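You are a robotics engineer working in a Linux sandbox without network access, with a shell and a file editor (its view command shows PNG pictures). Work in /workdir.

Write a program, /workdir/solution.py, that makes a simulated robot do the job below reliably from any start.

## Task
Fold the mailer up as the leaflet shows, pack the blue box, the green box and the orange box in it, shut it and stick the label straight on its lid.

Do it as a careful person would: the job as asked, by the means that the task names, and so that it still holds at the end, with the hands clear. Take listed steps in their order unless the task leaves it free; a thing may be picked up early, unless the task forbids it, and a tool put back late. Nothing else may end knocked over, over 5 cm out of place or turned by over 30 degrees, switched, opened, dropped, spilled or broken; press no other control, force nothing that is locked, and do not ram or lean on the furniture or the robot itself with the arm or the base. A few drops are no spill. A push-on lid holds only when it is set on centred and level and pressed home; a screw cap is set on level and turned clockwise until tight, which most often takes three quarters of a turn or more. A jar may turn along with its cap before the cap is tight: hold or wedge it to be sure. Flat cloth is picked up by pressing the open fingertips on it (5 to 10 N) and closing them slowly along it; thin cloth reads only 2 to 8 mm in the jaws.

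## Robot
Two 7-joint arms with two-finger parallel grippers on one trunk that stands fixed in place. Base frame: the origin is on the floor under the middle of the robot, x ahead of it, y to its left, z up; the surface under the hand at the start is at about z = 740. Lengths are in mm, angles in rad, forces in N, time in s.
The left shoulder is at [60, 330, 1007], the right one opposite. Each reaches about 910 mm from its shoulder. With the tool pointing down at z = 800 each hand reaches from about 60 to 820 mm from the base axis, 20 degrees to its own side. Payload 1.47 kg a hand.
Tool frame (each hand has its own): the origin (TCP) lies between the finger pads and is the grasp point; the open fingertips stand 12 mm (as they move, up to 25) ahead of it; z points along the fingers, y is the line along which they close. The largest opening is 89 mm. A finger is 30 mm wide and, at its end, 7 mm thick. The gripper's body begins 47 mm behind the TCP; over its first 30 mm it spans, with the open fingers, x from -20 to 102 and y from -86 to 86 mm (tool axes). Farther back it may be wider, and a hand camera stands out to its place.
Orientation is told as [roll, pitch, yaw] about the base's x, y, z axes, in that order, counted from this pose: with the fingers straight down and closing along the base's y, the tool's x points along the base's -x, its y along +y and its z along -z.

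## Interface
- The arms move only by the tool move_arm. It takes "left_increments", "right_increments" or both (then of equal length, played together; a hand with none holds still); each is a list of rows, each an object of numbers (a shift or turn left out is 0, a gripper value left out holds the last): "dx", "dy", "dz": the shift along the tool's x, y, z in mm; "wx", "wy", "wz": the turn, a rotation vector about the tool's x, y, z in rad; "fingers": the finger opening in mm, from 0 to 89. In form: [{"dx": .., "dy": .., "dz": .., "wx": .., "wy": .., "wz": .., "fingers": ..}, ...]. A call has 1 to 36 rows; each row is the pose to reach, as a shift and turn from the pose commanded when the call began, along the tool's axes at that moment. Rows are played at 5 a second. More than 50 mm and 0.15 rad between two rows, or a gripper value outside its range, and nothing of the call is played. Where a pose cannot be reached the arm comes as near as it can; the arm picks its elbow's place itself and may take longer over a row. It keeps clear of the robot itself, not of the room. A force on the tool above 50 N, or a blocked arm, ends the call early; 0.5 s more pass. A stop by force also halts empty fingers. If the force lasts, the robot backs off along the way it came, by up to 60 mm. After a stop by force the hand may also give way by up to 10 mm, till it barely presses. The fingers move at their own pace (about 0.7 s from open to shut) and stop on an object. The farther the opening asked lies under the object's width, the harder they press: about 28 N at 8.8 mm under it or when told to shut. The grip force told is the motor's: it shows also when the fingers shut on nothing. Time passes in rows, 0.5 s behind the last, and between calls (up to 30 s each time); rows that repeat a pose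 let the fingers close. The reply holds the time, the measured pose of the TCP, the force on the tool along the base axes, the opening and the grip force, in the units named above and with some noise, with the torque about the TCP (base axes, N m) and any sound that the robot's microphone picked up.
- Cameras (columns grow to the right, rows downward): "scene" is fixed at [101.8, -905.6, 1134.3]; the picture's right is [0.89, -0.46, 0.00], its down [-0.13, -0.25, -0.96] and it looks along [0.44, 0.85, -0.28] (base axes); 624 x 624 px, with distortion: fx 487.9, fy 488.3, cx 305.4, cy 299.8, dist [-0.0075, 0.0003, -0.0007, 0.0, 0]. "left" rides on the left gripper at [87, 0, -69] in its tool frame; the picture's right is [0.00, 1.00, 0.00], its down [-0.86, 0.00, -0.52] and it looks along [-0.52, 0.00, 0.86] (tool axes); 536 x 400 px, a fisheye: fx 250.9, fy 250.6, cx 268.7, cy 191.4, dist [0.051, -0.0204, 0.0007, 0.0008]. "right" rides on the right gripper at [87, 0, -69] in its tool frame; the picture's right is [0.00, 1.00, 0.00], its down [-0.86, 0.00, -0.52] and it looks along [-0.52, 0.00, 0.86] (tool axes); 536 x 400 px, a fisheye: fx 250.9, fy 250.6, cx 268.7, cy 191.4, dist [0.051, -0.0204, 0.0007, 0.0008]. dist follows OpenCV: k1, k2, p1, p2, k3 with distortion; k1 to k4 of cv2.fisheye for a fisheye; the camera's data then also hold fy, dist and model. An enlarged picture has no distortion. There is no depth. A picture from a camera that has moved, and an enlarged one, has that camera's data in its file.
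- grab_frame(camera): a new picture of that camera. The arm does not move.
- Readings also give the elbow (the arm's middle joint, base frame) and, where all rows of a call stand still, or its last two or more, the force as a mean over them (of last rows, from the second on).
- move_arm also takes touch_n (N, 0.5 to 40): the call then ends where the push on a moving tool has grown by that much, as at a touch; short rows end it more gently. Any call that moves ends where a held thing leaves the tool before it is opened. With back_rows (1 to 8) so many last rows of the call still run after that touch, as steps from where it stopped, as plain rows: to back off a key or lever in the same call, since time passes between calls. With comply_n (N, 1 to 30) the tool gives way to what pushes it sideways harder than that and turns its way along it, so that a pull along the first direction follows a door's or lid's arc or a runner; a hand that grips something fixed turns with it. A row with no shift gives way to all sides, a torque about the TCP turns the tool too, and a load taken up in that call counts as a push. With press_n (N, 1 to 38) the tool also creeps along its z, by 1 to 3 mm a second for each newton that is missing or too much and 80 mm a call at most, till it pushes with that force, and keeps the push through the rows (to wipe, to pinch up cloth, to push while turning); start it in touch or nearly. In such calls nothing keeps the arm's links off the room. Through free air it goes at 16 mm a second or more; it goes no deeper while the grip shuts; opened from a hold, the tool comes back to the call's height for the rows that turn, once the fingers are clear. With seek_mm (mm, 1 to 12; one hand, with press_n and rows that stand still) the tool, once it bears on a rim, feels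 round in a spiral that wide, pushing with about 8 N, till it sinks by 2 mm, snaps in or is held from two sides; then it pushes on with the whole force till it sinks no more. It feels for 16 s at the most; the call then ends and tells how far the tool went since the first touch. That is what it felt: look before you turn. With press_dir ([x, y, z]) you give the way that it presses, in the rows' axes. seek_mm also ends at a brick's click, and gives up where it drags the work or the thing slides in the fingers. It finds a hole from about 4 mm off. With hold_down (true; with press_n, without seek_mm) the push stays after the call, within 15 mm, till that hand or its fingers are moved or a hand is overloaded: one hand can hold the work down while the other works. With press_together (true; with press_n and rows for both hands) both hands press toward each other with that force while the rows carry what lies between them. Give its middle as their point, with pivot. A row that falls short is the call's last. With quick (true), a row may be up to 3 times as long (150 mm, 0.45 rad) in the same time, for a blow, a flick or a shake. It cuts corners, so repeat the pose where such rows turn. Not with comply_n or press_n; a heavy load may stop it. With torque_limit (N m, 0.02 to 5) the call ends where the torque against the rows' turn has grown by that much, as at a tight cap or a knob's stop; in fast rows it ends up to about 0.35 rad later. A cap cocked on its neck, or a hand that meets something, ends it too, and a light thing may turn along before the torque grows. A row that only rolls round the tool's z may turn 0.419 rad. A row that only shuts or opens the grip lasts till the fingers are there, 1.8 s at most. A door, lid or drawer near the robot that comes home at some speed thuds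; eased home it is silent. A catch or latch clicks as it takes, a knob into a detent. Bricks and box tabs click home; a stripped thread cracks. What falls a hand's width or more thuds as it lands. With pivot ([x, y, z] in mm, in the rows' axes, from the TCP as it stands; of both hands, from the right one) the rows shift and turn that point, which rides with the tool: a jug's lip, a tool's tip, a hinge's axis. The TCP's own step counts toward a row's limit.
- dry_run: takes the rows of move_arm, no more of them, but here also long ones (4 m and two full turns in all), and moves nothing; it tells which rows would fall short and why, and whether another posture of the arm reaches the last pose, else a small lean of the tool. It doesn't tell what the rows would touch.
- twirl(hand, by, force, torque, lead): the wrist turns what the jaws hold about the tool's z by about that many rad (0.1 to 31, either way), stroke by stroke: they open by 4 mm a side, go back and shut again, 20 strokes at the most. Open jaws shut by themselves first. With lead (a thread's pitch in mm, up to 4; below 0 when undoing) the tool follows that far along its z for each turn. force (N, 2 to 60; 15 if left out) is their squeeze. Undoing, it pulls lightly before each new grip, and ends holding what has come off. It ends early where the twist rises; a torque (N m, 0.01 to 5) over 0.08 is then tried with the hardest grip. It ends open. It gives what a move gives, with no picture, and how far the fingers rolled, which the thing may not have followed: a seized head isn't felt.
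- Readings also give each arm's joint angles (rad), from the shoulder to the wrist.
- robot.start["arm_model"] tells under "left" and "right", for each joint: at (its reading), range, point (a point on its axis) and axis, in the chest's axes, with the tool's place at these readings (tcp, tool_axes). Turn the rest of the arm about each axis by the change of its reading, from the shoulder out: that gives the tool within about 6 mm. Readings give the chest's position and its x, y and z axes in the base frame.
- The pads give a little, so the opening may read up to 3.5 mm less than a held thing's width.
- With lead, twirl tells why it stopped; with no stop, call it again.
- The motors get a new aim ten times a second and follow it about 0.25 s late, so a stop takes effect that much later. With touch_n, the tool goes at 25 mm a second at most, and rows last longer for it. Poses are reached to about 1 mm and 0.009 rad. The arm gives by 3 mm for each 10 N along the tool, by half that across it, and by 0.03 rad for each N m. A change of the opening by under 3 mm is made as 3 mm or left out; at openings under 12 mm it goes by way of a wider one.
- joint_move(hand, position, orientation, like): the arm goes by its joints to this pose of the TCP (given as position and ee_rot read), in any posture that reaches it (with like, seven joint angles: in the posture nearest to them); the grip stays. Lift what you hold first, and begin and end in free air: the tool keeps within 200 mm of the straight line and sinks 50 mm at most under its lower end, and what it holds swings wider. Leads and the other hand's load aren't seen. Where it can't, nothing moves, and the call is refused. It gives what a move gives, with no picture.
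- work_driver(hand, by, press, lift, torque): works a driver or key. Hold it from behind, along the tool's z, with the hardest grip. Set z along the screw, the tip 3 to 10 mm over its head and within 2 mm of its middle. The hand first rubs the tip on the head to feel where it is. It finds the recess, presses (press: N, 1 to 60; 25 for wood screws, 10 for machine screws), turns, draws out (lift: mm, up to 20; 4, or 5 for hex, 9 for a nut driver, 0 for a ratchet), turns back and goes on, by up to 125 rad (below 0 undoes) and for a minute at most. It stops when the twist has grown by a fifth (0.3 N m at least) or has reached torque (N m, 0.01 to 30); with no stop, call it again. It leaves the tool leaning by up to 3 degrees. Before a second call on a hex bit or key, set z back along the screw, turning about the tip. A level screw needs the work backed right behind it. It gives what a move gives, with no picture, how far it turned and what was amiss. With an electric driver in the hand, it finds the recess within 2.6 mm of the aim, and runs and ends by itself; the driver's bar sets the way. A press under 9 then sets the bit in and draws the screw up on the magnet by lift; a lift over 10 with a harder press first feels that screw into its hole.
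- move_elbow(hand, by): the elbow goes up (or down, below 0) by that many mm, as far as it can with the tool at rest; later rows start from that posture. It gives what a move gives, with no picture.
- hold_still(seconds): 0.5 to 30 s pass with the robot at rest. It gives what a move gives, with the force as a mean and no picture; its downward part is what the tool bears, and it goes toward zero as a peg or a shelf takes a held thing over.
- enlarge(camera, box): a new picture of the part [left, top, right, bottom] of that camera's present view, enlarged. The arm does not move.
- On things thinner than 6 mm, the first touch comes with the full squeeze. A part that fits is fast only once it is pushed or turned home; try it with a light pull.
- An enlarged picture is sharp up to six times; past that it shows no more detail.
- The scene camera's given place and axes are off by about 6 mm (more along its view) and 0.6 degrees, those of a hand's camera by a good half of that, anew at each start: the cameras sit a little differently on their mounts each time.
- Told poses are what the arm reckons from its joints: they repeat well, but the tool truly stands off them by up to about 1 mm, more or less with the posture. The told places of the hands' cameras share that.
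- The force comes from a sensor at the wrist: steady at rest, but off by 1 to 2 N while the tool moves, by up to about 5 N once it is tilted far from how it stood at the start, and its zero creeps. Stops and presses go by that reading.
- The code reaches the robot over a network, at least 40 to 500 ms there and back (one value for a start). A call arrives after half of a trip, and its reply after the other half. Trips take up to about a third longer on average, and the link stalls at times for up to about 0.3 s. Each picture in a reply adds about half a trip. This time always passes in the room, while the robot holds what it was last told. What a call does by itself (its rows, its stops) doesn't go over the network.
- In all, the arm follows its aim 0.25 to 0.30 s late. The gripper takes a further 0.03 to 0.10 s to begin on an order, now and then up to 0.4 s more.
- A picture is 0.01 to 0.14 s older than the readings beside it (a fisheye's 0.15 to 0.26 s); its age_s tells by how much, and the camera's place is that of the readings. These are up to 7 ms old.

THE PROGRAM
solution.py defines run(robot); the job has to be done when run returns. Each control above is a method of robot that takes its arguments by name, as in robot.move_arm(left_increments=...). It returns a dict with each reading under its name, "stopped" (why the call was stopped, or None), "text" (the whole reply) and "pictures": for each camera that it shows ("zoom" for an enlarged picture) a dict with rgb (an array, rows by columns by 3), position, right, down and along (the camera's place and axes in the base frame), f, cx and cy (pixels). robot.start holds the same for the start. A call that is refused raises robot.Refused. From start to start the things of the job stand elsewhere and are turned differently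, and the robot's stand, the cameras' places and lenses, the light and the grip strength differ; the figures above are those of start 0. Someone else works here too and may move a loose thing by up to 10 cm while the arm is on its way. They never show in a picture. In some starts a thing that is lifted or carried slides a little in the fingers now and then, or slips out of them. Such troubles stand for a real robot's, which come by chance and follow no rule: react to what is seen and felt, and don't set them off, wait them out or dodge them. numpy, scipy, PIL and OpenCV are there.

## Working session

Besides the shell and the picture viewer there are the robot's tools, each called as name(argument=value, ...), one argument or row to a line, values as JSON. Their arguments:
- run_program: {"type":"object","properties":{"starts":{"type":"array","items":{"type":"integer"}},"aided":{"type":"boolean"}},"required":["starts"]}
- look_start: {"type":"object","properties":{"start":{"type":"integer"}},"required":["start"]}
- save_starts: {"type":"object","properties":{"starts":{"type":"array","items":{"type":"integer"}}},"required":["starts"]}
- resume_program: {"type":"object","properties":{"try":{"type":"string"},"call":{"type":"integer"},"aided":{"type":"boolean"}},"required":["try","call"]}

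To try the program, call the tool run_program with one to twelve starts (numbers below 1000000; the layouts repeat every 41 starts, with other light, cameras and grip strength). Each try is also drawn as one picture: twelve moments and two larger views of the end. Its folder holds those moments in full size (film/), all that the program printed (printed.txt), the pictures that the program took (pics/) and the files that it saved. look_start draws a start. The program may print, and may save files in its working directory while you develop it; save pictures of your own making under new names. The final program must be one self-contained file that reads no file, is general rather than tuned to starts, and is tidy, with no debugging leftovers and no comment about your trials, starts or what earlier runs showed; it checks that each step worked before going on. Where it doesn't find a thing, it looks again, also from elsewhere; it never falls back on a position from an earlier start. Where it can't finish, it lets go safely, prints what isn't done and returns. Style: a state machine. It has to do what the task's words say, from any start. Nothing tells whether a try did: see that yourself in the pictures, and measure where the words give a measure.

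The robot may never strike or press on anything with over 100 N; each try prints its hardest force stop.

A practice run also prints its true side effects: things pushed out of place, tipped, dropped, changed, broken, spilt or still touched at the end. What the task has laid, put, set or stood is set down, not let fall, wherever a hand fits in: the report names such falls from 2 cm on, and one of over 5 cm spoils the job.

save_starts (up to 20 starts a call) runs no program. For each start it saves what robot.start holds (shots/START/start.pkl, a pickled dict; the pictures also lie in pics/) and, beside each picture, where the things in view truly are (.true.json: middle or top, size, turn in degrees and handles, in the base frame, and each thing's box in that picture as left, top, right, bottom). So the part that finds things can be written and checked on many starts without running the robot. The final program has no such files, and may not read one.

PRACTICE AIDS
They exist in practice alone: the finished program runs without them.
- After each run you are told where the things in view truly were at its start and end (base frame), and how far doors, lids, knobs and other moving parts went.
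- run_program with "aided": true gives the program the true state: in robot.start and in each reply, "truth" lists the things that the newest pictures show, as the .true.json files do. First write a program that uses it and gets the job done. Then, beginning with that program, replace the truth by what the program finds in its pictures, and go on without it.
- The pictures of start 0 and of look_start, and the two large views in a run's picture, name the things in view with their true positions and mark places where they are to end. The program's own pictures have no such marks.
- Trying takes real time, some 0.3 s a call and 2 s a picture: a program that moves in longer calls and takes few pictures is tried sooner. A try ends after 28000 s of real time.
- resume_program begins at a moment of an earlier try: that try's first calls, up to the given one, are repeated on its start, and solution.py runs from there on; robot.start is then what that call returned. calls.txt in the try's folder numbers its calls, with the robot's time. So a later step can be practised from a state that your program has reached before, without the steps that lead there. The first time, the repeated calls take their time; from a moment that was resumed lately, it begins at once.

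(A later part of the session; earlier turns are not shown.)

```bash
cd /workdir; cat dev/src/a_core.py dev/src/b_sight.py
```

```text
"""Fold a one-piece mailer, pack three boxes in it, shut it and label it.

Lengths are in mm and angles in degrees (joint angles in rad). The table frame is the base
frame lowered onto the table top. The mailer frame has its origin under the middle of the
mailer's base, x to the right and y toward the lid; `side` is +1 for right and -1 for left.
"""
import copy
import itertools
import re
from contextlib import suppress
from typing import NamedTuple

import cv2
import numpy as np
from scipy.optimize import least_squares
from scipy.spatial.transform import Rotation

TABLE_Z = 740.0
TRAVEL_Z = 320.0
HAND = {1: 'right', -1: 'left'}
SIDE = {'right': 1, 'left': -1}
OTHER = {'right': 'left', 'left': 'right'}


class Trouble(Exception):
    """A step did not work out."""


# ---------------------------------------------------------------- geometry

def vec(*v):
    return np.array(v, float)


def sin(a):
    return np.sin(np.radians(a))


def cos(a):
    return np.cos(np.radians(a))


def wrap(a):
    return (a + 180) % 360 - 180


def turn(axis, angle):
    return Rotation.from_rotvec(np.radians(angle) * np.asarray(axis, float)).as_matrix()


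X, Y, Z = np.eye(3)
DOWN = np.diag([-1.0, 1, -1])


class Pose(NamedTuple):
    """Place and axes of a tool, and its finger opening."""
    p: np.ndarray
    R: np.ndarray
    gap: float

    def shift(self, *d):
        return self._replace(p=self.p + d)

    def up(self, d):
        return self.shift(0, 0, d)

    def above(self, z=TRAVEL_Z):
        return self.up(max(0, z - self.p[2]))

    def back(self, d):
        return self.shift(*-d * self.R[:, 2])

    def jaws(self, gap):
        return self._replace(gap=gap)

    def about(self, centre, R):
        return Pose(centre + R @ (self.p - centre), R @ self.R, self.gap)

    def on(self, side):
        """The pose itself for the right side, its mirror image for the left."""
        flip = np.diag([side, 1.0, 1])
        return Pose(flip @ self.p, flip @ self.R @ np.diag([1.0, side, 1]), self.gap)


class Frame(NamedTuple):
    """A frame that lies on the table."""
    x: float
    y: float
    yaw: float

    @property
    def R(self):
        return turn(Z, self.yaw)

    @property
    def origin(self):
        return vec(self.x, self.y, 0)

    def points(self, points):
        return np.asarray(points, float) @ self.R.T + self.origin

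    def local(self, points):
        return (points - self.origin) @ self.R

    def out(self, pose):
        return Pose(self.points(pose.p), self.R @ pose.R, pose.gap)

    def into(self, pose):
        return Pose(self.local(pose.p), self.R.T @ pose.R, pose.gap)

    def near(self, other, distance, angle):
        return np.hypot(self.x - other.x, self.y - other.y) < distance and abs(wrap(self.yaw - other.yaw)) < angle


TABLE = Frame(0, 0, 0)


def between(a, b, step, angle):
    """How many rows of at most that step and angle (rad) lead from pose a to pose b."""
    swing = Rotation.from_matrix(b.R @ a.R.T).magnitude()
    return max(1, int(np.ceil(max(np.linalg.norm(b.p - a.p) / step, swing / angle) - 1e-6)))


def blend(a, b, count):
    swing = Rotation.from_matrix(b.R @ a.R.T).as_rotvec()
    shares = np.arange(1, count + 1) / count
    return [Pose(a.p + (b.p - a.p) * k, Rotation.from_rotvec(swing * k).as_matrix() @ a.R, b.gap) for k in shares]


# ---------------------------------------------------------------- the gripper

def reach(gap):
    """How far the fingertips stand ahead of the TCP."""
    return np.sqrt(55 ** 2 - (gap / 2 - 9.03) ** 2) - 30


def aim(camera, lean_x=0.0, lean_y=0.0):
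    """Tool axes: fingers down, camera toward -x turned by `camera`, the hand's top leaning toward +x and +y."""
    return turn(X, -lean_y) @ turn(Y, lean_x) @ turn(Z, camera) @ DOWN


def leaning(bearing, lean, camera):
    """Tool axes with the hand's top leaning toward a bearing."""
    return turn((-sin(bearing), cos(bearing), 0), lean) @ turn(Z, camera) @ DOWN


def tips(point, R, gap=0.0, pad=None):
    """Pose with the middle between the fingertips at a point, or the tip of the pad that lies toward `pad`."""
    across = 0 if pad is None else np.sign(R[:, 1] @ pad) * gap / 2
    return Pose(point - R @ vec(0, across, reach(gap)), R, gap)


FINGERS = np.array([(sx * x, sy * y, -z) for sx in (1, -1) for sy in (1, -1) for x, y, z in
                    [(12, 6, 0)] + [(16, 6, z) for z in range(4, 46)] + [(8.5, 11.5, z) for z in range(5, 46)]])


def poke(point, normal, R):
    """Pose in which the shut fingers' ends touch the plane through a point; the normal looks at the hand."""
    ends = FINGERS[FINGERS[:, 2] >= -5] @ R.T
    return tips(point - normal * (ends @ normal).min(), R)


def stroke(edge, along, normal, depth, R):
    """Pose in which the shut fingers touch a flap's face, `depth` in from its free edge."""
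    body = FINGERS @ R.T
    return tips(edge - along * depth + normal * (1.5 - (body[body @ along <= depth] @ normal).min()), R)


# ---------------------------------------------------------------- the arms

SHOULDER = vec(60, -330, 1007 - TABLE_Z)
JOINTS = np.array([(0, 0, 0), (0, 0, 0), (0, 0, 293), (52.5, 0, 293), (-25, 0, 635.5), (-25, 0, 635.5), (-101, 0, 732.5)])
TCP, TOOL_AXES = vec(-101, 0, 882.4), np.diag([-1.0, -1, 1])
LOWEST, HIGHEST = vec(-3.05, -2.02, -3.05, -0.05, -3.05, -1.65, -3.05), vec(3.05, 2.05, 3.05, 3.15, 3.05, 3.1, 3.05)
MIRROR = np.diag([1.0, -1, 1])
RADII = vec(*[60] * 3, *[55] * 9, *[48] * 3, 45, 45, 30)
SEEDS = np.array([(*upper, 2, *wrist, roll)
                  for upper in ((-1.1, 1, 1.3), (-0.4, 0.6, 1), (0.5, 0.3, 0), (1.3, 0.6, -0.8))
                  for wrist in ((0, 0.8), (1.6, 0.9), (-1.6, 0.9), (1.6, -0.9), (-1.6, -0.9), (0, -0.6))
                  for roll in (-2, 0, 2)])


def chain(Q):
    """Tool place and axes, joint axes and joint points of the right arm, for each row of joint angles."""
    R, t = np.tile(np.eye(3), (len(Q), 1, 1)), SHOULDER
    axes, points = np.empty((2, len(Q), 7, 3))
    for i, joint in enumerate(JOINTS):
        k, u, v = (1, 2, 0) if i % 2 else (2, 0, 1)
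        axes[:, i], points[:, i] = R[:, :, k], R @ joint + t
        c, s = np.cos(Q[:, i, None]), np.sin(Q[:, i, None])
        R[:, :, u], R[:, :, v] = R[:, :, u] * c + R[:, :, v] * s, R[:, :, v] * c - R[:, :, u] * s
        t = points[:, i] - R @ joint
    return R @ TCP + t, R @ TOOL_AXES, axes, points


def solve(Q, pose, rounds):
    """Bring each posture to the pose by the least joint motion; also tells by how much each falls short."""
    for i in range(rounds + 1):
        p, R, axes, points = chain(Q)
        error = np.c_[(pose.p - p) / 300, Rotation.from_matrix(pose.R @ R.transpose(0, 2, 1)).as_rotvec()]
        if i == rounds:
            return Q, 300 * np.linalg.norm(error, axis=1)
        J = np.concatenate([np.cross(axes, p[:, None] - points) / 300, axes], 2)
        step = (J @ np.linalg.solve(J.transpose(0, 2, 1) @ J + 1e-3 * np.eye(6), error[..., None]))[..., 0]
        Q = np.clip(Q + step * np.minimum(1, 0.4 / (abs(step).max(1, keepdims=True) + 1e-9)), LOWEST, HIGHEST)


def balls(Q):
    """Centres of the balls (RADII) that stand for an arm, from its foot to its camera."""
    p, R, axes, points = chain(Q)
    shoulder, elbow, wrist = points[:, 0], points[:, 3], points[:, 4]
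    bend, flange = wrist - 200 * axes[:, 4], points[:, 6] - 97 * axes[:, 6]
    links = ((shoulder - 267 * Z, shoulder, (0.3, 0.65, 1)), (shoulder, elbow, (0.3, 0.55, 0.8, 1)),
             (elbow, bend, (0.5, 1)), (bend, wrist, (0.33, 0.66, 1)), (flange, p, (0, 0.2, 0.4, 0.6)))
    centres = [a + (b - a) * k for a, b, shares in links for k in shares]
    return np.stack(centres + [p - 75 * R[:, :, 2], p + R @ vec(92, 0, -80)], 1)


def strain(Q, short, other):
    """How badly each posture suits: out of reach, near joint limits, itself, the other arm or the table."""
    def room(a, ra, b, rb):
        return (np.linalg.norm(a[:, :, None] - b[:, None], axis=-1) - ra[:, None] - rb).min((1, 2))

    def over(value, limit):
        return np.maximum(0, value - limit)

    arm = balls(Q)
    own = room(arm[:, 10:], RADII[10:], arm[:, :6], RADII[:6])
    mate = room(arm[:, 3:14], RADII[3:14], other[None], RADII)
    height = (arm[:, 4:12, 2] - RADII[4:12]).min(1)
    return (np.minimum(short, 60) + 12 * over(0.35, np.minimum(Q - LOWEST, HIGHEST - Q)).sum(1)
            + over(40, own) / 5 + over(50, mate) / 8 + over(150, height) / 30
            + over(abs(Q[:, 2]), 1) / 2 + over(abs(Q[:, 4]), 1.2) / 2 + over(-0.4, Q[:, 1]) * 2 + over(0.75, Q[:, 3]) * 8)


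def postures(hand, path, other, now=None):
    """Postures at the path's first pose and the strain of following it from each.

    `other` holds the other arm's joint angles. With `now`, the first posture is the one that rows lead to.
    """
    if hand == 'left':
        path = [Pose(MIRROR @ q.p, MIRROR @ q.R @ MIRROR, q.gap) for q in path]
    other = balls(np.array([other]))[0] @ MIRROR

    def follow(Q, poses):
        worst = np.zeros(len(Q))
        for a, b in zip([poses[0], *poses], poses):
            for pose in blend(a, b, between(a, b, 50, 0.2)):
                Q, short = solve(Q, pose, 4)
                worst = np.maximum(worst, strain(Q, short, other))
        return Q, worst

    first, lead = solve(SEEDS, path[0], 30)[0], np.zeros(1)
    if now is not None:
        p, R, _, _ = chain(np.array([now]))
        led, lead = follow(np.array([now]), [Pose(p[0], R[0], 0), path[0]])
        first = np.vstack([led, first])
    cost = follow(first, path)[1]
    cost[0] = max(cost[0], lead[0])
    return first, cost


def overhead(hand, pose, z=TRAVEL_Z):
    """A pose of the table frame raised to a height, and drawn in where the arm would not reach that far."""
    pose = pose.above(z)
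    out = pose.back(250).p - SHOULDER * (1, SIDE[hand], 1)
    length = np.hypot(*out[:2])
    excess = np.clip(length - np.sqrt(max(685 ** 2 - out[2] ** 2, 0)), 0, 120)
    return pose.shift(*-out[:2] * excess / length, 0)


REST = {hand: Pose(vec(340, -450 * side, TRAVEL_Z + 20), aim(0), 89) for hand, side in SIDE.items()}
RESTING = solve(SEEDS[-17:-16], REST['right'], 30)[0][0]


class Hands:
    """Moves the two hands through poses that are given in `frame`."""

    def __init__(self, robot):
        self.robot, self.frame = robot, TABLE
        self.reply = robot.start if 'left_position' in robot.start else robot.hold_still(seconds=0.5)
        self.aim = {hand: self.read(hand) for hand in OTHER}
        self.trust = dict.fromkeys(OTHER, 2)
        self.clicks = 0

    def read(self, hand):
        """The measured pose in the table frame."""
        R = Rotation.from_euler('xyz', self.reply[hand + '_ee_rot']).as_matrix() @ DOWN
        return Pose(self.reply[hand + '_position'] - TABLE_Z * Z, R, self.gap(hand))

    def gap(self, hand):
        return self.reply[hand + '_finger_gap']

    def joints(self, hand):
        return self.reply[hand + '_joint angles']

    def force(self, hand):
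        return self.frame.R.T @ self.reply[hand + '_contact_force']

    def at(self, hand):
        """The commanded pose."""
        return self.frame.into(self.aim[hand])

    def place(self, hand):
        """The measured pose."""
        return self.frame.into(self.read(hand))

    def adopt(self, hand, gap):
        self.aim[hand], self.trust[hand] = self.read(hand).jaws(gap), 0

    def track(self, hand):
        """Rows count from the commanded pose, which is never told: correct its estimate whenever the hand is free."""
        aim, now = self.aim[hand], self.read(hand)
        if np.linalg.norm(self.force(hand)) < 3:
            shift, swing = now.p - aim.p, Rotation.from_matrix(now.R @ aim.R.T).as_rotvec()
            lost = np.linalg.norm(shift) > 4 or np.linalg.norm(swing) > 0.05
            if lost or now.p[2] > 100:
                self.trust[hand] = 1 if lost else min(self.trust[hand] + 1, 8)
                k = 1 / self.trust[hand]
                self.aim[hand] = Pose(aim.p + k * shift, Rotation.from_rotvec(k * swing).as_matrix() @ aim.R, aim.gap)

    def send(self, rows, **options):
        """One call of move_arm; tells how many rows were played, or 0 when a touch ended it."""
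        for hand, poses in rows.items():
            p, R, _ = self.aim[hand]
            options[hand + '_increments'] = [
                dict(zip(('dx', 'dy', 'dz', 'wx', 'wy', 'wz', 'fingers'), map(float, (
                    *R.T @ (q.p - p), *Rotation.from_matrix(R.T @ q.R).as_rotvec(), np.clip(q.gap, 0, 89)))))
                for q in poses]
        self.reply = self.robot.move_arm(**options)
        text, stop = self.reply['text'], self.reply['stopped'] or ''
        short = re.search(r'out of reach.*?row (\d+).*?short by ([\d.]+) mm and ([\d.]+) rad', text)
        self.clicks += 'click' in text
        for hand in OTHER:
            if stop or (short and hand in rows):
                self.adopt(hand, rows.get(hand, [self.aim[hand]])[-1].gap)
            elif hand in rows:
                self.aim[hand] = rows[hand][-1]
                self.track(hand)
        if 'left the tool' in stop:
            return int(stop.split('row ')[1].split()[0])
        if 'as was asked' in stop:
            return 0
        if stop:
            raise Trouble('the arm was stopped: ' + stop)
        if short and (float(short[2]) > 15 or float(short[3]) > 0.1):
            raise Trouble('the arm cannot reach')
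        return int(short[1]) if short else len(poses)

    def play(self, paths, step=40, angle=0.13, **options):
        """Lead hands through their poses together; tells whether a touch ended it."""
        def rows_between(start, goal, step=step, angle=angle):
            count = max(between(start[hand], goal[hand], step, angle) for hand in goal)
            return [dict(zip(goal, poses)) for poses in zip(*(blend(start[hand], goal[hand], count) for hand in goal))]

        kept, rows = dict(self.aim), []
        for poses in zip(*paths.values()):
            rows += rows_between(rows[-1] if rows else kept, dict(zip(paths, map(self.frame.out, poses))))
        while rows:
            played = self.send({hand: [row[hand] for row in rows[:36]] for hand in rows[0]}, **options)
            if not played:
                return True
            if self.reply['stopped']:
                rows = [{**kept, **row} for row in rows[played - 1:]]
                rows[:1] = rows_between(self.aim, rows[0])
            else:
                rows = rows[played:] and rows_between(self.aim, rows[played], 49, 0.145) + rows[played + 1:]
        return False

    def go(self, hand, *poses, **options):
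        return self.play({hand: poses}, **options)

    def grip(self, hand, gap):
        """Set the fingers and tell their opening. Letting go also relaxes the arm where it stands."""
        letting_go = gap > self.gap(hand) > self.aim[hand].gap
        self.go(hand, *[self.at(hand).jaws(gap)] * 3)
        if letting_go:
            self.adopt(hand, gap)
        return self.gap(hand)
< truncated lines 380-543 >
            pixels = self.lens((np.array(part) - CAMERA_PLACE) @ CAMERA_AXES.T)
            cv2.fillConvexPoly(mask, cv2.convexHull(pixels.astype(np.int32)), 0)
        return mask > 0

    def lens(self, rays):
        radius = np.hypot(rays[..., 0], rays[..., 1]) + 1e-9
        angle = np.minimum(np.arctan2(radius, rays[..., 2]), 1.7)
        bent = angle * np.polyval([*self.dist[::-1], 1], angle ** 2)
        return rays[..., :2] * (bent / radius)[..., None] * self.focal + self.centre

    def project(self, points, mount=None):
        """Pixels of points in the table frame; `mount` corrects the camera's told place and axes."""
        mount = self.mount if mount is None else mount
        rays = (points - self.place) @ self.axes.T - mount[:3]
        return self.lens(rays - np.cross(mount[3:], rays))

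    def moved(self, origin, R):
        """The same picture, with places told in another frame."""
        view = copy.copy(self)
        view.place, view.axes = (self.place - origin) @ R, self.axes @ R
        return view

    def flat(self, image, grid, z=0.0):
        """An image's values at a grid of places on a level plane."""
        return lookup(image, self.project(grid + z * Z))


class Map:
    """A square grid over the table."""

    def __init__(self, x0, x1, y0, y1, cell):
        self.corner, self.cell = vec(x0, y0), cell
        x, y = np.meshgrid(np.arange(x0, x1, cell), np.arange(y0, y1, cell))
        self.grid = np.stack([x, y, 0 * x], -1).astype(float)

    def cells(self, points):
        return (points[..., :2] - self.corner) / self.cell

    def paint(self, polygons):
        image = np.zeros(self.grid.shape[:2], np.uint8)
        for polygon in polygons:
            cv2.fillPoly(image, [np.round(self.cells(polygon) * 16).astype(np.int32)], 1, shift=4)
        return image

    def match(self, evidence, stencil, yaws):
        """The frame at which a stencil (a function of the yaw, centred) best fits the evidence, and its score."""
        best = -np.inf, None
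        for yaw in yaws:
            kernel = stencil(yaw).astype(np.float32)
            score = cv2.filter2D(evidence.astype(np.float32), -1, kernel / abs(kernel).sum(), borderType=cv2.BORDER_CONSTANT)
            if score.max() > best[0]:
                best = score.max(), Frame(*self.grid.reshape(-1, 3)[score.argmax(), :2], yaw)
        return best


def crossings(profile, offsets, level):
    """Where each profile (a row) falls through its level, nearest to offset 0; nan where it does not."""
    high = profile - level
    falls = (high[:, :-1] > 0) & (high[:, 1:] <= 0)
    spots = offsets[:-1] + (offsets[1] - offsets[0]) * high[:, :-1] / np.where(falls, high[:, :-1] - high[:, 1:], 1)
    spots = np.where(falls, spots, np.inf)
    found = spots[np.arange(len(spots)), abs(spots).argmin(1)]
    return np.where(np.isfinite(found), found, np.nan)


def unit(v):
    return v / (np.linalg.norm(v, axis=-1, keepdims=True) + 1e-9)


# ---------------------------------------------------------------- finding the mailer

AROUND = Map(-400, 401, -400, 401, 5)


def shadow(area, eye, shapes):
    """The cells of a map that shapes hide from an eye."""
    return area.paint([eye + (p - eye) * eye[2] / np.maximum(eye[2] - p[:, 2:], 80) for p in shapes])


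def spot_mailer(views, angles, guess=None, anyhow=False):
    """How well the mailer shows and its rough place, from its silhouette as the cameras throw it on the table."""
    area = Map(100, 950, -600, 600, 5)
    evidence = np.clip(sum(view.flat(2.0 * view.card - view.valid, area.grid) for view in views), -1, 1)
    shapes = list(outlines(angles).values())
    eye = views[0].place - (guess or Frame(*views[0].place[:2], 0)).origin

    def stencil(yaw):
        inside = shadow(AROUND, eye, [shape @ turn(Z, yaw).T for shape in shapes])
        ring = cv2.dilate(inside, np.ones((9, 9), np.uint8)) - inside
        return inside / inside.sum() - ring / ring.sum()

    return area.match(evidence, stencil, np.arange(-180, 180, 4) if anyhow or not guess else guess.yaw + np.arange(-24, 25, 3))


def telltale(eye, angles, other):
    """Cells round the mailer that it hides from an eye only at these angles (+1), or only at the other ones (-1)."""
    a, b = (shadow(AROUND, eye, outlines(each).values()) for each in (angles, other))
    only_a, only_b = (cv2.erode(np.uint8(cells), np.ones((3, 3), np.uint8)) for cells in (a > b, b > a))
    return only_a - only_b.astype(float)


def agreement(view, frame, sign):
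    """From -1 to 1, how well a picture bears out telltale cells."""
    card = view.flat(2.0 * view.card - view.valid, frame.points(AROUND.grid))
    return (card * sign).sum() / (abs(sign).sum() + 1)


def mailer_edges(view, frame, angles, span):
    """Points of the blank that show against the table, with where the picture has them and their normals there."""
    placed, found = fold(angles), []
    cover = np.zeros(view.card.shape, np.uint8)
    for shape in outlines(angles).values():
        cv2.fillPoly(cover, [np.round(view.project(frame.points(shape)) * 16).astype(np.int32)], 1, shift=4)
    offsets = np.arange(-span, span + 0.1, 0.5)
    for name, (points, normals, clear) in EDGES.items():
        R, t = placed[name]

        def pixels(p):
            return view.project(frame.points(p @ R.T + t))

        points, normals = points[clear], normals[clear]
        middle = pixels(points)
        along = unit(pixels(points + np.cross(normals, Z)) - middle)
        out = np.c_[along[:, 1], -along[:, 0]]
        out *= np.sign(((pixels(points + normals) - middle) * out).sum(1))[:, None]
        points = points + 1.5 * Z * np.sign(((pixels(points + Z) - middle) * out).sum(1))[:, None]
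        middle = pixels(points)
        spot = crossings(lookup(view.red - view.blue, middle[:, None] + offsets[:, None] * out[:, None]), offsets, 0.2)
        edge = middle + np.nan_to_num(spot)[:, None] * out
        good = (np.isfinite(spot) & (lookup(cover, middle + 3 * out) + lookup(cover, middle + 6 * out) == 0)
                & (lookup(view.card, edge - 3.5 * out) > 0.5) & (lookup(view.table, edge + 4 * out) > 0.3))
        if good.any():
            found.append((view, name, points[good], edge[good], out[good]))
    return found


def fit_mailer(views, frame, angles, free=(), calibrate=False):
    """Refine the mailer's place, the `free` hinge angles and, if asked, the cameras' mounts, on its edges.

    Gives the place, the angles and the number of edge points that agree.
    """
    mounts = {view.hand: view.mount for view in views} if calibrate else {}
    expected = vec(*[angles.get(name, 0) for name in free])
    state = np.r_[frame, 0, expected, np.ravel(list(mounts.values()))]

    def unpack(state):
        return (Frame(*state[:3]), {**angles, **dict(zip(free, state[4:]))},
                dict(zip(mounts, state[4 + len(free):].reshape(-1, 6))))

    def misses(state, edges):
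        frame, angles, trial = unpack(state)
        placed, errors = fold(angles), []
        for view in views:
            mine = [edge for edge in edges if edge[0] is view]
            if mine:
                points = np.vstack([p @ placed[name][0].T + placed[name][1] for _, name, p, _, _ in mine])
                seen, out = (np.vstack([edge[i] for edge in mine]) for i in (3, 4))
                errors.append(((view.project(frame.points(points), trial.get(view.hand)) - seen) * out).sum(1) + state[3])
        return np.concatenate(errors)

    def residuals(state, edges, scale):
        errors = misses(state, edges) / scale
        return np.r_[np.sign(errors) * np.sqrt(np.log1p(errors ** 2)), 3 * state[3], (state[4:4 + len(free)] - expected) / 15,
                     (state[4 + len(free):].reshape(-1, 6) / MOUNT_SPREAD).ravel()]

    for span, scale in ((14, 4), (8, 2), (5, 1), (3.5, 0.7)):
        edges = [edge for view in views for edge in mailer_edges(view, *unpack(state)[:2], span)]
        if sum(len(edge[2]) for edge in edges) < 20:
            return frame, angles, 0
        state = least_squares(residuals, state, args=(edges, scale), x_scale='jac', max_nfev=12).x
        for hand, mount in unpack(state)[2].items():
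            mounts[hand][:] = mount
    return (*unpack(state)[:2], int((abs(misses(state, edges)) < 1.2).sum()))


def outlook(target, bearing, elevation, distance):
    return target + distance * vec(cos(bearing) * cos(elevation), sin(bearing) * cos(elevation), sin(elevation))


def looking(target, bearing, elevation, distance):
    """Pose whose camera looks at a target from a bearing, with the open fingers on the far side."""
    R = leaning(bearing, 58.8 - elevation, bearing - 180)
    return Pose(outlook(target, bearing, elevation, distance) - R @ CAMERA_PLACE, R, 89)


# ---------------------------------------------------------------- finding the boxes, the label and free room

BOXES = {'green': (vec(70, 40, 16), (-0.6, -0.8)),
         'orange': (vec(60, 38, 16), (1.0, 0.0)),
         'blue': (vec(84, 42, 17), (-0.5, 0.87))}
LABEL_Z = 60.0
BEARINGS = np.array([(cos(a), sin(a)) for a in range(0, 360, 15)])


def patches(image, area):
    """The places of each box-sized patch that stands out of an image at some level."""
    for level in (0.12, 0.19, 0.27, 0.36):
        mask = cv2.morphologyEx((image > level).astype(np.uint8), cv2.MORPH_OPEN, np.ones((2, 2), np.uint8))
        for bridge in (24, 16):
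            joined = cv2.dilate(mask, np.ones((int(bridge / area.cell),) * 2, np.uint8))
            _, blobs, stats, _ = cv2.connectedComponentsWithStats(joined)
            for blob in np.flatnonzero((stats[:, 4] * area.cell ** 2 > 2500) & (stats[:, 4] * area.cell ** 2 < 12000)):
                points = area.grid[(blobs == blob) & (mask > 0)][:, :2] - area.cell / 2
                if len(points) * area.cell ** 2 > 500:
                    yield points


def tint(view, name):
    """How strongly each pixel has a box's colour."""
    red, blue = BOXES[name][1]
    return view.valid * (red * view.red + blue * view.blue)


def spot_box(view, name, area):
    """How well a box shows (lower is better), its frame and its extents there: it may lie on a long side."""
    size, level, best = BOXES[name][0], 12, (np.inf, None, None)
    band = np.array([(x, y, size[2]) for x in range(-24, 25, 4) for y in (-4, 0, 4)])
    for points in patches(view.flat(tint(view, name), area.grid, level), area):
        support = (points @ BEARINGS.T).max(0) + area.cell / 2
        centre, sides, slant = cv2.minAreaRect(points.astype(np.float32))
        for extents in (size, size[[0, 2, 1]]):
            corners = np.array(list(itertools.product((-0.5, 0.5), (-0.5, 0.5), (0, 1)))) * extents

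            def misses(state):
                rays = Frame(*state[:3]).points(corners) - view.place
                thrown = view.place + rays * (level - view.place[2]) / rays[:, 2:]
                return np.r_[(thrown[:, :2] @ BEARINGS.T).max(0) + state[3] - support, 2.5 * state[3]]

            fit = least_squares(misses, (*centre, slant + 90 * (sides[1] > sides[0]), 0), max_nfev=10)
            frame = Frame(*fit.x[:3])
            white = np.median(lookup(np.hypot(view.red, view.blue), view.project(frame.points(band)))) < 0.15
            error = np.sqrt(np.mean(fit.fun ** 2)) + (0 if white and extents is size else 1.5)
            if error < best[0]:
                best = error, frame, extents
    return best


def boxes_inside(view, mailer):
    """The boxes that show in the tray."""
    floor = Map(-84, 85, -48, 49, 2)
    return [name for name in BOXES
            if (view.flat(tint(view, name), mailer.points(floor.grid), 20) > 0.35).sum() * floor.cell ** 2 > 400]


def spot_label(view, area, level=LABEL_Z, yaw=None):
    """The frame of the label (y from the barcode to the address) that lies at a level, at about a yaw; or None."""
    white = view.coloured((-0.09, 0.12), (-0.14, 0.1)) & (view.grey > 1.25 * view.level)
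    stamp = Map(-60, 61, -60, 61, area.cell)

    def stencil(yaw):
        x, y, _ = np.moveaxis(stamp.grid @ turn(Z, yaw), -1, 0)
        paper, code = (abs(x) < 28) & (abs(y) < 38), (abs(x) < 18) & (abs(y + 20) < 7)
        margin = paper & ((abs(x) > 22) | (abs(y + 6) < 4) | (abs(y + 35) < 3) | (abs(y - 23) < 3))
        ring = ~paper & (abs(x) < 36) & (y > -46) & ((y < 38) | ((y < 44) & (abs(x) > 23)))
        return margin / margin.sum() - 0.8 * ring / ring.sum() - 0.2 * code / code.sum()

    yaws = np.arange(-180, 180, 6) if yaw is None else yaw + np.arange(-48, 49, 6)
    score, frame = area.match(view.flat(white, area.grid, level), stencil, yaws)
    if score < 0.3:
        return None
    points, normals, clear = sample_outline(rectangle(-28, 28, -38, 38), 2.5)
    keep = clear & ((points[:, 1] < 37) | (abs(points[:, 0]) > 22))
    points, normals = points[keep] * (1, 1, 0) + level * Z, normals[keep]
    for span in (7, 4):
        offsets = np.arange(-span, span + 0.1, 0.25)
        profile = lookup(view.grey, view.project(frame.points(points[:, None] + offsets[:, None] * normals[:, None])))
        bright, dark = profile[:, :len(offsets) // 2 + 4].max(1), profile[:, -1]
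        spot = crossings(profile, offsets, (bright + dark)[:, None] / 2)
        good = np.isfinite(spot) & (bright > 1.2 * dark)
        if good.sum() < 30:
            return None
        seen = frame.points(points[good] + spot[good, None] * normals[good])
        fit = least_squares(lambda v: ((Frame(*v[:3]).local(seen) - points[good]) * normals[good]).sum(1) - v[3],
                            (*frame, 0), loss='cauchy', f_scale=0.5)
        frame = Frame(*fit.x[:3])
    return frame if (abs(fit.fun) < 1).sum() >= 30 else None


def footprint(frame, x0, x1, y0, y1):
    return frame.points([(*corner, 0) for corner in rectangle(x0, x1, y0, y1)])


def box_footprint(frame, extents, margin=0):
    x, y = extents[:2] / 2 + margin
    return footprint(frame, -x, x, -y, y)


def box_outline(frame, extents):
    return sample_outline(box_footprint(frame, extents)[:, :2])[0]


ROOM = Map(100, 1000, -700, 700, 5)


def distances(blocked):
    """For each cell of ROOM, how far the nearest blocked cell is."""
    return ROOM.cell * cv2.distanceTransform((blocked == 0).astype(np.uint8), cv2.DIST_L2, 5)


def obstacles(views, loose, label):
    """Cells of ROOM that hold something other than bare table and the `loose` footprints.

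    Near the robot the pictures show what lies below the table's edge, so there only the trunk and the feeder count.
    """
    bare, seen = (sum(view.flat(getattr(view, kind), ROOM.grid) for view in views) for kind in ('table', 'valid'))
    known = cv2.dilate(ROOM.paint(loose), np.ones((5, 5), np.uint8))
    blocked = (bare <= 0.34 * seen) & (known == 0) & (ROOM.grid[..., 0] > 380)
    blocked = cv2.morphologyEx(blocked.astype(np.uint8), cv2.MORPH_OPEN, np.ones((2, 2), np.uint8))
    return blocked | ROOM.paint([footprint(label, -38, 38, -38, 115)]) | (ROOM.grid[..., 0] < 180)
```

```bash
cd /workdir; sed -n 378,434p dev/src/a_core.py; sed -n 1,112p dev/src/b_sight.py
```

```text
            self.adopt(hand, gap)
        return self.gap(hand)

    def wait(self, seconds):
        self.reply = self.robot.hold_still(seconds=seconds)

    def effort(self, hand, path, other=RESTING):
        """The least strain with which a hand can follow a path, and the posture for it."""
        path = [self.frame.out(q) for q in path]
        Q, cost = postures(hand, [overhead(hand, path[0]), *path], other)
        return cost.min(), Q[cost.argmin()]

    def over(self, hand, pose, z=TRAVEL_Z):
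        return self.frame.into(overhead(hand, self.frame.out(pose), z))

    def jump(self, hand, pose, choices):
        """Go by the joints to a pose of the table frame, in the first of some postures to which there is a way."""
        for like in choices:
            with suppress(self.robot.Refused):
                self.reply = self.robot.joint_move(
                    hand=hand, position=(pose.p + TABLE_Z * Z).tolist(), like=like.tolist(),
                    orientation=Rotation.from_matrix(pose.R @ DOWN).as_euler('xyz').tolist())
                self.adopt(hand, self.aim[hand].gap)
                return True
        return False

    def fly(self, hand, pose, *later):
        """Go over the top to a pose, in a posture that suits the poses to come."""
        if self.aim[hand].p[2] < TRAVEL_Z - 5:
            self.go(hand, *[self.over(hand, self.at(hand), z) for z in (130, TRAVEL_Z)], step=48)
        path = [self.frame.out(q) for q in (self.over(hand, pose), pose, *later)]
        Q, cost = postures(hand, path, self.joints(OTHER[hand]), self.joints(hand))
        if cost[0] > cost.min() + 0.7 or between(self.aim[hand], path[0], np.inf, 2.8) > 1:
            choices = Q[1 + np.argsort(cost[1:])[:6]]
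            if not self.jump(hand, path[0], choices) and cost[0] > cost.min() + 4:
                self.go(hand, self.frame.into(REST[hand]).jaws(self.aim[hand].gap))
                self.jump(hand, path[0], choices)
        self.go(hand, *[self.over(hand, pose, z) for z in (TRAVEL_Z, 130)], pose, step=48)

    def feel(self, hand, pose, depth=4):
        """Come down on a surface; tells by how much it lies above the pose."""
        self.go(hand, pose.up(30), pose.up(5))
        self.go(hand, pose.up(-depth), step=1.5, touch_n=1.5)
        return self.place(hand).p[2] - pose.p[2]

    def press(self, hand, pose, push):
        """From a pose that about touches, bear on the work with about that force vector."""
        self.go(hand, pose.up(6), pose.up(6))
        idle, shift = self.force(hand), push / 3.5
        for _ in range(6):
            self.go(hand, pose.shift(*shift), step=4)
            missing = push + self.force(hand) - idle
            if np.linalg.norm(missing) < 3.5:
                return
            shift += missing / 3
        if abs(missing[2]) > 8:
            raise Trouble('nothing bears the hand')


# ---------------------------------------------------------------- the mailer's blank

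def rectangle(x0, x1, y0, y1):
    return [(x0, y0), (x1, y0), (x1, y1), (x0, y1)]


def make_panels():
    """name: (parent, point on the hinge, hinge axis, outline in the flat blank)."""
    ear = np.array([(90, 54.3), (133.5, 54.3), (137.5, 58.3), (137.5, 103.5), (112.5, 118), (90, 119.3)])
    wing = np.array([(82, 125), (91, 126), (100, 129), (113, 136), (126, 148), (143, 167), (143, 193), (82, 214)])
    inner = np.array([(171, -48.7), (239.5, -45.8), (239.5, 45.8), (171, 48.7)])
    tuck = [(-78, 222.1), (78, 222.1), (78, 270), (73, 281), (62, 286), (-62, 286), (-73, 281), (-78, 270)]
    panels = {'base': (None, (0, 0), X, rectangle(-93.2, 93.2, -51.5, 51.5)),
              'front': ('base', (0, -51.5), -X, rectangle(-90, 90, -122.2, -51.5)),
              'back': ('base', (0, 51.5), X, rectangle(-90, 90, 51.5, 122.4)),
              'lid': ('back', (0, 122.4), X, rectangle(-82, 82, 122.4, 222.1)),
              'tuck': ('lid', (0, 222.1), X, tuck)}
    for side, hand in HAND.items():
        for name, parent, hinge, outline in (
                ('front ear', 'front', 90, ear * (1, -1)), ('back ear', 'back', 90, ear), ('wing', 'lid', 82, wing),
                ('outer', 'base', 93.2, rectangle(93.2, 164.3, -52.8, 52.8)),
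                ('top', hand + ' outer', 164.3, rectangle(164.3, 171, -48.7, 48.7)), ('inner', hand + ' top', 171, inner)):
            panels[f'{hand} {name}'] = (parent, (side * hinge, 0), -side * Y, np.array(outline) * (side, 1))
    return panels


def sample_outline(outline, spacing=5):
    """Points along a convex outline, the outward normals there, and which of them are clear of the corners."""
    outline = np.c_[outline, np.full(len(outline), 1.5)]
    points, normals, clear = [], [], []
    for a, b in zip(outline, np.roll(outline, -1, 0)):
        length = np.linalg.norm(b - a)
        normal = np.cross(b - a, Z) / length
        for k in np.linspace(0, 1, int(length / spacing) + 1, endpoint=False):
            points.append(a + (b - a) * k)
            normals.append(normal * np.sign(normal @ (a - outline.mean(0))))
            clear.append(min(k, 1 - k) * length > 3)
    return np.array(points), np.array(normals), np.array(clear)


PANELS = make_panels()
EDGES = {name: sample_outline(panel[3]) for name, panel in PANELS.items()}


def fold(angles):
    """Each panel's turn and shift from its place in the flat blank."""
    placed = {None: (np.eye(3), np.zeros(3))}
    for name, (parent, point, axis, _) in PANELS.items():
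        R, t = placed[parent]
        if angles.get(name):
            hinge, bend = vec(*point, 1.5), turn(axis, angles[name])
            R, t = R @ bend, t + R @ (hinge - bend @ hinge)
        placed[name] = R, t
    return placed


def outlines(angles):
    placed = fold(angles)
    return {name: points @ placed[name][0].T + placed[name][1] for name, (points, _, _) in EDGES.items()}


# ---------------------------------------------------------------- pictures

CAMERA_PLACE = vec(87, 0, -69)
CAMERA_AXES = np.array([(0, 1, 0), (-0.855, 0, -0.518), (-0.518, 0, 0.855)])
MOUNT_SPREAD = vec(4, 4, 4, 0.006, 0.006, 0.006)


def lookup(image, pixels, fill=0):
    flat = pixels.reshape(-1, pixels.shape[-2], 2).astype(np.float32)
    found = cv2.remap(image.astype(np.float32), flat, None, cv2.INTER_LINEAR, borderValue=fill)
    return found.reshape(pixels.shape[:-1])


class View:
    """A hand camera's picture, white-balanced on the gripper's own body and sorted by colour."""

    def __init__(self, picture, hand, gap, mount):
        self.hand, self.mount = hand, mount
        self.place = picture['position'] - TABLE_Z * Z
        self.axes = np.array([picture[key] for key in ('right', 'down', 'along')])
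        self.focal, self.centre = vec(picture['f'], picture['fy']), vec(picture['cx'], picture['cy'])
        self.dist = picture['dist']
        rgb = cv2.GaussianBlur(picture['rgb'].astype(np.float32), (0, 0), 0.7) + 2
        body = rgb[-25:, 140:-140].reshape(-1, 3)
        log = np.log(rgb / np.median(body / body[:, 1:2], 0))
        self.grey = np.exp(log.mean(2))
        self.red, self.blue = log[..., 0] - log[..., 1], log[..., 2] - log[..., 1]
        self.valid = self.open_field(gap)
        self.table = self.coloured((-0.36, -0.035), (-0.1, 0.22))
        self.level = np.median(self.grey[self.table]) if self.table.any() else 100
        self.table &= (self.grey > 0.45 * self.level) & (self.grey < 1.7 * self.level)
        self.card = self.coloured((-0.03, 0.42), (-0.6, -0.15))

    def coloured(self, red, blue):
        return self.valid & (self.red > red[0]) & (self.red < red[1]) & (self.blue > blue[0]) & (self.blue < blue[1])

    def open_field(self, gap):
        """The part of the picture that neither the lens's rim nor the gripper hides."""
        mask = np.zeros(self.grey.shape, np.uint8)
        cv2.circle(mask, tuple(self.centre.astype(int).tolist()), 285, 1, -1)
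        tip = reach(gap)
        parts = [[(x, side * y, z) for x in (-17, 17) for y, z in (
            (gap / 2 - 1, tip + 1), (gap / 2 + 13, tip + 1), (gap / 2 + 14, tip - 30), (gap / 2 - 1, tip - 50),
            (gap / 2 + 36, tip - 50), (gap / 2 + 36, -70), (12, -70))] for side in (1, -1)]
        parts.append([(x, y, z) for x in (-22, 22) for y in np.linspace(-50, 50, 7) for z in (-45, -90)])
        for part in parts:
            pixels = self.lens((np.array(part) - CAMERA_PLACE) @ CAMERA_AXES.T)
            cv2.fillConvexPoly(mask, cv2.convexHull(pixels.astype(np.int32)), 0)
        return mask > 0
```

```bash
cd /workdir; cat dev/src/c_plan.py
```

```text
# ---------------------------------------------------------------- poses at the mailer, told for its right side

class Flap(NamedTuple):
    """A flap that lies flat: a point of its hinge, the bearing of its free edge, its length, the camera's turn."""
    hinge: tuple
    bearing: float
    length: float
    camera: float

    @property
    def out(self):
        return vec(cos(self.bearing), sin(self.bearing), 0)

    def along(self, angle):
        return self.out * cos(angle) + Z * sin(angle)

    def under(self, angle):
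        return self.out * sin(angle) - Z * cos(angle)

    def hooked(self, angle, lean, bite):
        """An open finger's pad bears on the free edge."""
        return tips(vec(*self.hinge, 0) + self.along(angle) * (self.length - bite),
                    leaning(self.bearing, lean, self.camera), 70, self.out)

    def pushed(self, angle, lean):
        """The shut fingers bear on the underside."""
        R, low = leaning(self.bearing, lean, self.camera), self.lowest
        edge = vec(*self.hinge, 1.5) + self.along(angle) * self.length + 1.5 * self.under(angle)
        depth = np.interp(angle, (low, low + 30), (14, 21))
        if angle + lean < 90:
            return tips(edge + depth * R[:, 2] + self.along(-lean) * np.interp(angle + lean, (45, 75), (8.5, 11.5)), R)
        return poke(edge - self.along(angle) * depth, self.under(angle), R)

    def entry(self, lean):
        """The shut fingers stand just outside the raised edge."""
        return self.pushed(self.lowest, lean).shift(*10 * self.out)

    @property
    def lowest(self):
        """The angle from which shut fingers get under the edge."""
        return np.degrees(np.arcsin(19 / self.length))

    @property
    def handle(self):
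        """The fingers hold the flap upright."""
        return tips(vec(*self.hinge, self.length - 23.5), aim(self.camera))


class Fold(NamedTuple):
    """How a flat flap is folded: card springs back, so it is bent far past the angle at which it is to rest."""
    flap: Flap
    bite: float
    leans: tuple
    bend: float
    dwell: float
    rest: float
    held_at: tuple
    holds: tuple


FOLDS = {'front': Fold(Flap((40, -51.5), -90, 71, 180), 10, (20, 8), 144, 8, 86, (-30, 30), ((135, 0), (90, 0), (180, 270))),
         'tuck': Fold(Flap((30, 222.1), 90, 64, 180), 10, (8,), 120, 0, 59, (-40, 160), ((225, 0), (225, 90), (270, 180))),
         'back ear': Fold(Flap((90, 81), 0, 47.5, 90), 6, (26,), 170, 2, 90, (-20, 20), ((180, 0), (180, 270)))}
BACK_HINGE, LID_HINGE, TUCK_HINGE = vec(0, 51.5, 1.5), vec(0, 51.5, 72.4), vec(0, 51.5, 172.1)


def front_grip(angle):
    return tips(vec(40, -51.5 - 46 * cos(angle), 1.5 + 46 * sin(angle)), aim(180, 15, angle - 90))


def round_front_ear(angle, clear=1.5):
    """Upright shut fingers behind the ear of the standing front wall."""
    normal, R = vec(sin(angle), -cos(angle), 0), aim(90)
    return tips(vec(90 + 34 * cos(angle), -51.5 + 34 * sin(angle), 32) + normal * (clear - (FINGERS @ R.T @ normal).min()), R)


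def tuck_grip(back):
    """The upright tuck flap as a handle for the lid and the back wall, which stand at an angle."""
    return FOLDS['tuck'].flap.handle.shift(0, 170.6 * (cos(back) - 1), 170.6 * sin(back))


def back_ear_grip(back):
    return tips(vec(90, 29, 26), aim(90, 0, -26)).about(BACK_HINGE, turn(X, back - 90))


def under_strip(x, z):
    return tips(vec(x, 12, z), aim(90, 35))


def behind_strip(angle):
    """Shut fingers raise the straight side strip."""
    point = vec(93.2 + 134 * cos(angle), 12, 1.5 + 134 * sin(angle))
    return tips(point + np.interp(angle, (10, 55), (16, 6)) * vec(sin(angle), 0, -cos(angle)), aim(90, 35, -26 * angle / 80))


def on_inner_wall(angle):
    """Shut fingers bend the inner wall over the top of the upright outer wall."""
    normal = vec(cos(angle), 0, sin(angle))
    point = vec(93.2 - 6.7 * sin(angle / 2) - 48 * sin(angle), 12, 72.6 + 6.7 * cos(angle / 2) + 48 * cos(angle))
    return poke(point + 1.5 * normal, normal, aim(90, np.interp(angle, (0, 90), (35, 0)), -26))


def over_side(x, z, outer=97):
    """One pad on the inner wall, the other outside the outer wall."""
    return tips(vec(x, 16, z), aim(90, 0, -26), outer - x, -X)


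def side_grip(y, z, lean):
    return tips(vec(90, y, z), aim(90, 0, -lean))


def behind_tuck(angle):
    along, normal = vec(0, -sin(angle), cos(angle)), vec(0, cos(angle), sin(angle))
    return stroke(TUCK_HINGE + 35 * X + 64 * along, along, normal, 16, aim(90, 10, -np.interp(angle, (30, 150), (0, 42))))


def behind_wing(angle, clear=0):
    along, normal = vec(cos(angle), -sin(angle), 0), vec(sin(angle), cos(angle), 0)
    return stroke(vec(82, 51.5, 125) + 61 * along + clear * normal, along, normal, 18, leaning(-30, 75, -30))


def on_rim(depth):
    return tips(vec(90.5, 22, 74 - depth), aim(90, 55), 30, -X)


def lid_point(angle, distance):
    """A point of the lid's outer face; the upright lid has the angle 0."""
    return LID_HINGE + turn(X, angle) @ vec(0, 1.5, distance)


def behind_lid(point, lean, gap):
    return tips(point, aim(180, 0, lean), gap, Y)


def astride_lid(angle):
    """One pad on the lid, the other on the tuck flap, which is bent in so far that it clears the front wall."""
    on_lid = lid_point(angle, np.interp(angle, (0, 45), (78, 65)))
    on_tuck = LID_HINGE + turn(X, angle) @ (99.7 * Z + turn(X, 114) @ vec(0, 1.5, 40))
    span = on_lid - on_tuck
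    return behind_lid(on_lid, -np.degrees(np.arctan2(span[2], span[1])), np.linalg.norm(span))


def on_lid(angle):
    """One pad stays on the lid while the jaws open bit by bit, so that the other passes out over the front wall."""
    point, gap = lid_point(angle, 65), min(47 + 1.5 * (angle - 64), 71)
    return behind_lid(point, -max(12, np.degrees(np.arcsin((point[2] - 79) / gap))), gap)


# ---------------------------------------------------------------- poses at a box and at the label, in their frames

LABEL_SPOT, LID_Z = Frame(20, 0, 0), 72.0


def box_grip(extents):
    """Across the box's width, near its top, leaning toward the camera so that the hand clears the upright lid."""
    return tips(vec(0, 0, extents[2] - 9), aim(0, -12), extents[1]).jaws(extents[1] - 4)


def label_grip(camera, swing):
    """On the label's overhanging end, with the hand swung round in the label's plane."""
    R = turn(X, 90) @ turn(Y, swing) @ turn(Z, camera) @ DOWN
    return tips(vec(0, -27 - 8 * abs(sin(swing)), LABEL_Z), R)


def label_pick(grip):
    """Come in with the pads tilted, so that they bend the free end up, and peel the label off its feeder."""
    grip = grip.about(vec(0, -15, LABEL_Z), turn(X, -25))
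    return [grip.shift(*step) for step in ((0, -40, 40), (0, -30, -4), (0, 0, -4), (0, 0, 0), (0, -2, 16), (0, -6, 46), (0, -24, 100))]


def label_lay(grip, pitch):
    """Lower the held label till its far end bears on the lid, and draw the fingers off its near end."""
    down = grip.about(vec(0, 38, LABEL_Z), turn(X, -pitch)).up(LID_Z - LABEL_Z - 3)
    off = down.shift(0, -32 * cos(pitch), 32 * sin(pitch))
    return [LABEL_SPOT.out(pose) for pose in (down.up(60), down.up(10), down, off, off.shift(0, -60, 40))]


# ---------------------------------------------------------------- room to work

PIVOT = vec(0, 45, 0)
BLANK = list(outlines({}).values())
BLANK_POINTS = np.vstack(BLANK)[::3]


def clearance(room, points):
    return lookup(room, ROOM.cells(np.atleast_2d(points)))


def work_place(room):
    """Where the blank is folded: lid away from the robot, within reach of both hands, with room beside the strips."""
    hands = sample_outline(rectangle(-350, 350, -95, 55), 15)[0]
    points = np.vstack([BLANK_POINTS, hands[hands[:, 0] > 0], hands * (0.8, 1, 1), (30, 330, 0)])
    places = [Frame(403, y, -90) for y in range(95, 250, 10)]
    return max(places, key=lambda place: min(clearance(room, place.points(points)).min(), 12) - place.y / 200)


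def route(start, goal, room):
    """Frames that slide and turn the flat blank to a goal, well clear of everything fixed."""
    def frames(via, swing, shares):
        knots = np.c_[[ends[0], via, via, ends[1]], start.yaw + swing * vec(0, *shares, 1)]
        gone = np.r_[0, np.cumsum(np.linalg.norm(np.diff(knots, axis=0) * (1, 1, 4.5), axis=1) + 1e-3)]
        steps = np.linspace(0, gone[-1], int(gone[-1] / 30) + 2)
        pivots = [Frame(*pivot) for pivot in zip(*(np.interp(steps, gone, column) for column in knots.T))]
        return [Frame(*pivot.points(-PIVOT)[:2], pivot.yaw) for pivot in pivots]

    def cost(path):
        points = np.array([frame.points(BLANK_POINTS) for frame in path])
        near = np.maximum(0, 30 - clearance(room, points).min(1))
        return len(path) + (near ** 2).sum() / 40 + np.maximum(0, points[..., 1].max() - 340) / 10

    ends = [frame.points(PIVOT)[:2] for frame in (start, goal)]
    short = wrap(goal.yaw - start.yaw)
    vias = [np.mean(ends, 0), *itertools.product(range(440, 561, 60), range(-40, 201, 60))]
    swings = [short, short - 360 * np.sign(short)] if abs(short) > 100 else [short]
    return min((frames(via, swing, shares) for via in vias for swing in swings
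                for shares in ((0.5, 0.5), (0, 1), (0, 0), (1, 1), (0.2, 0.8))), key=cost)


def swept(path):
    """Distances from all that the blank and the fingers pass over on a route and at its end."""
    start, goal = path[0], path[-1]
    shapes = [frame.points(shape) for frame in path for shape in BLANK]
    shapes += [footprint(start, -75, 75, -165, 330), footprint(goal, -290, 290, -130, 125), footprint(goal, -140, 140, -165, 330)]
    return distances(np.max([ROOM.paint([shape]) for shape in shapes], 0))


def parking_place(used, room, others, more):
    """A frame at which a box is out of the way and easy to take up again, if possible with room left for `more`."""
    def spread(places, count):
        for place in places:
            if not count or spread(places[(abs(places - place) >= (110, 70)).any(1)], count - 1) is not None:
                return place
        return None

    x, y, _ = np.moveaxis(ROOM.grid, -1, 0)
    regions = cv2.connectedComponents(((room > 20) & (x > 385)).astype(np.uint8))[1]
    table = regions == np.bincount(regions[(used == 0) & (regions > 0)]).argmax()
    free = table & (used > 12) & (ROOM.paint([box_footprint(*box, 26) for box in others]) == 0)
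    fits = cv2.erode(free.astype(np.uint8), np.ones((9, 17), np.uint8)) & (np.hypot(x - 60, y - 330) < 680)
    places = ROOM.grid[::2, ::2][fits[::2, ::2] > 0][:, :2]
    places = places[np.argsort(np.linalg.norm(places - (600, 300), axis=1))]
    for count in range(more, -1, -1):
        place = spread(places, count)
        if place is not None:
            return Frame(*place, 0)
    raise Trouble('there is no room to put a box aside')
```

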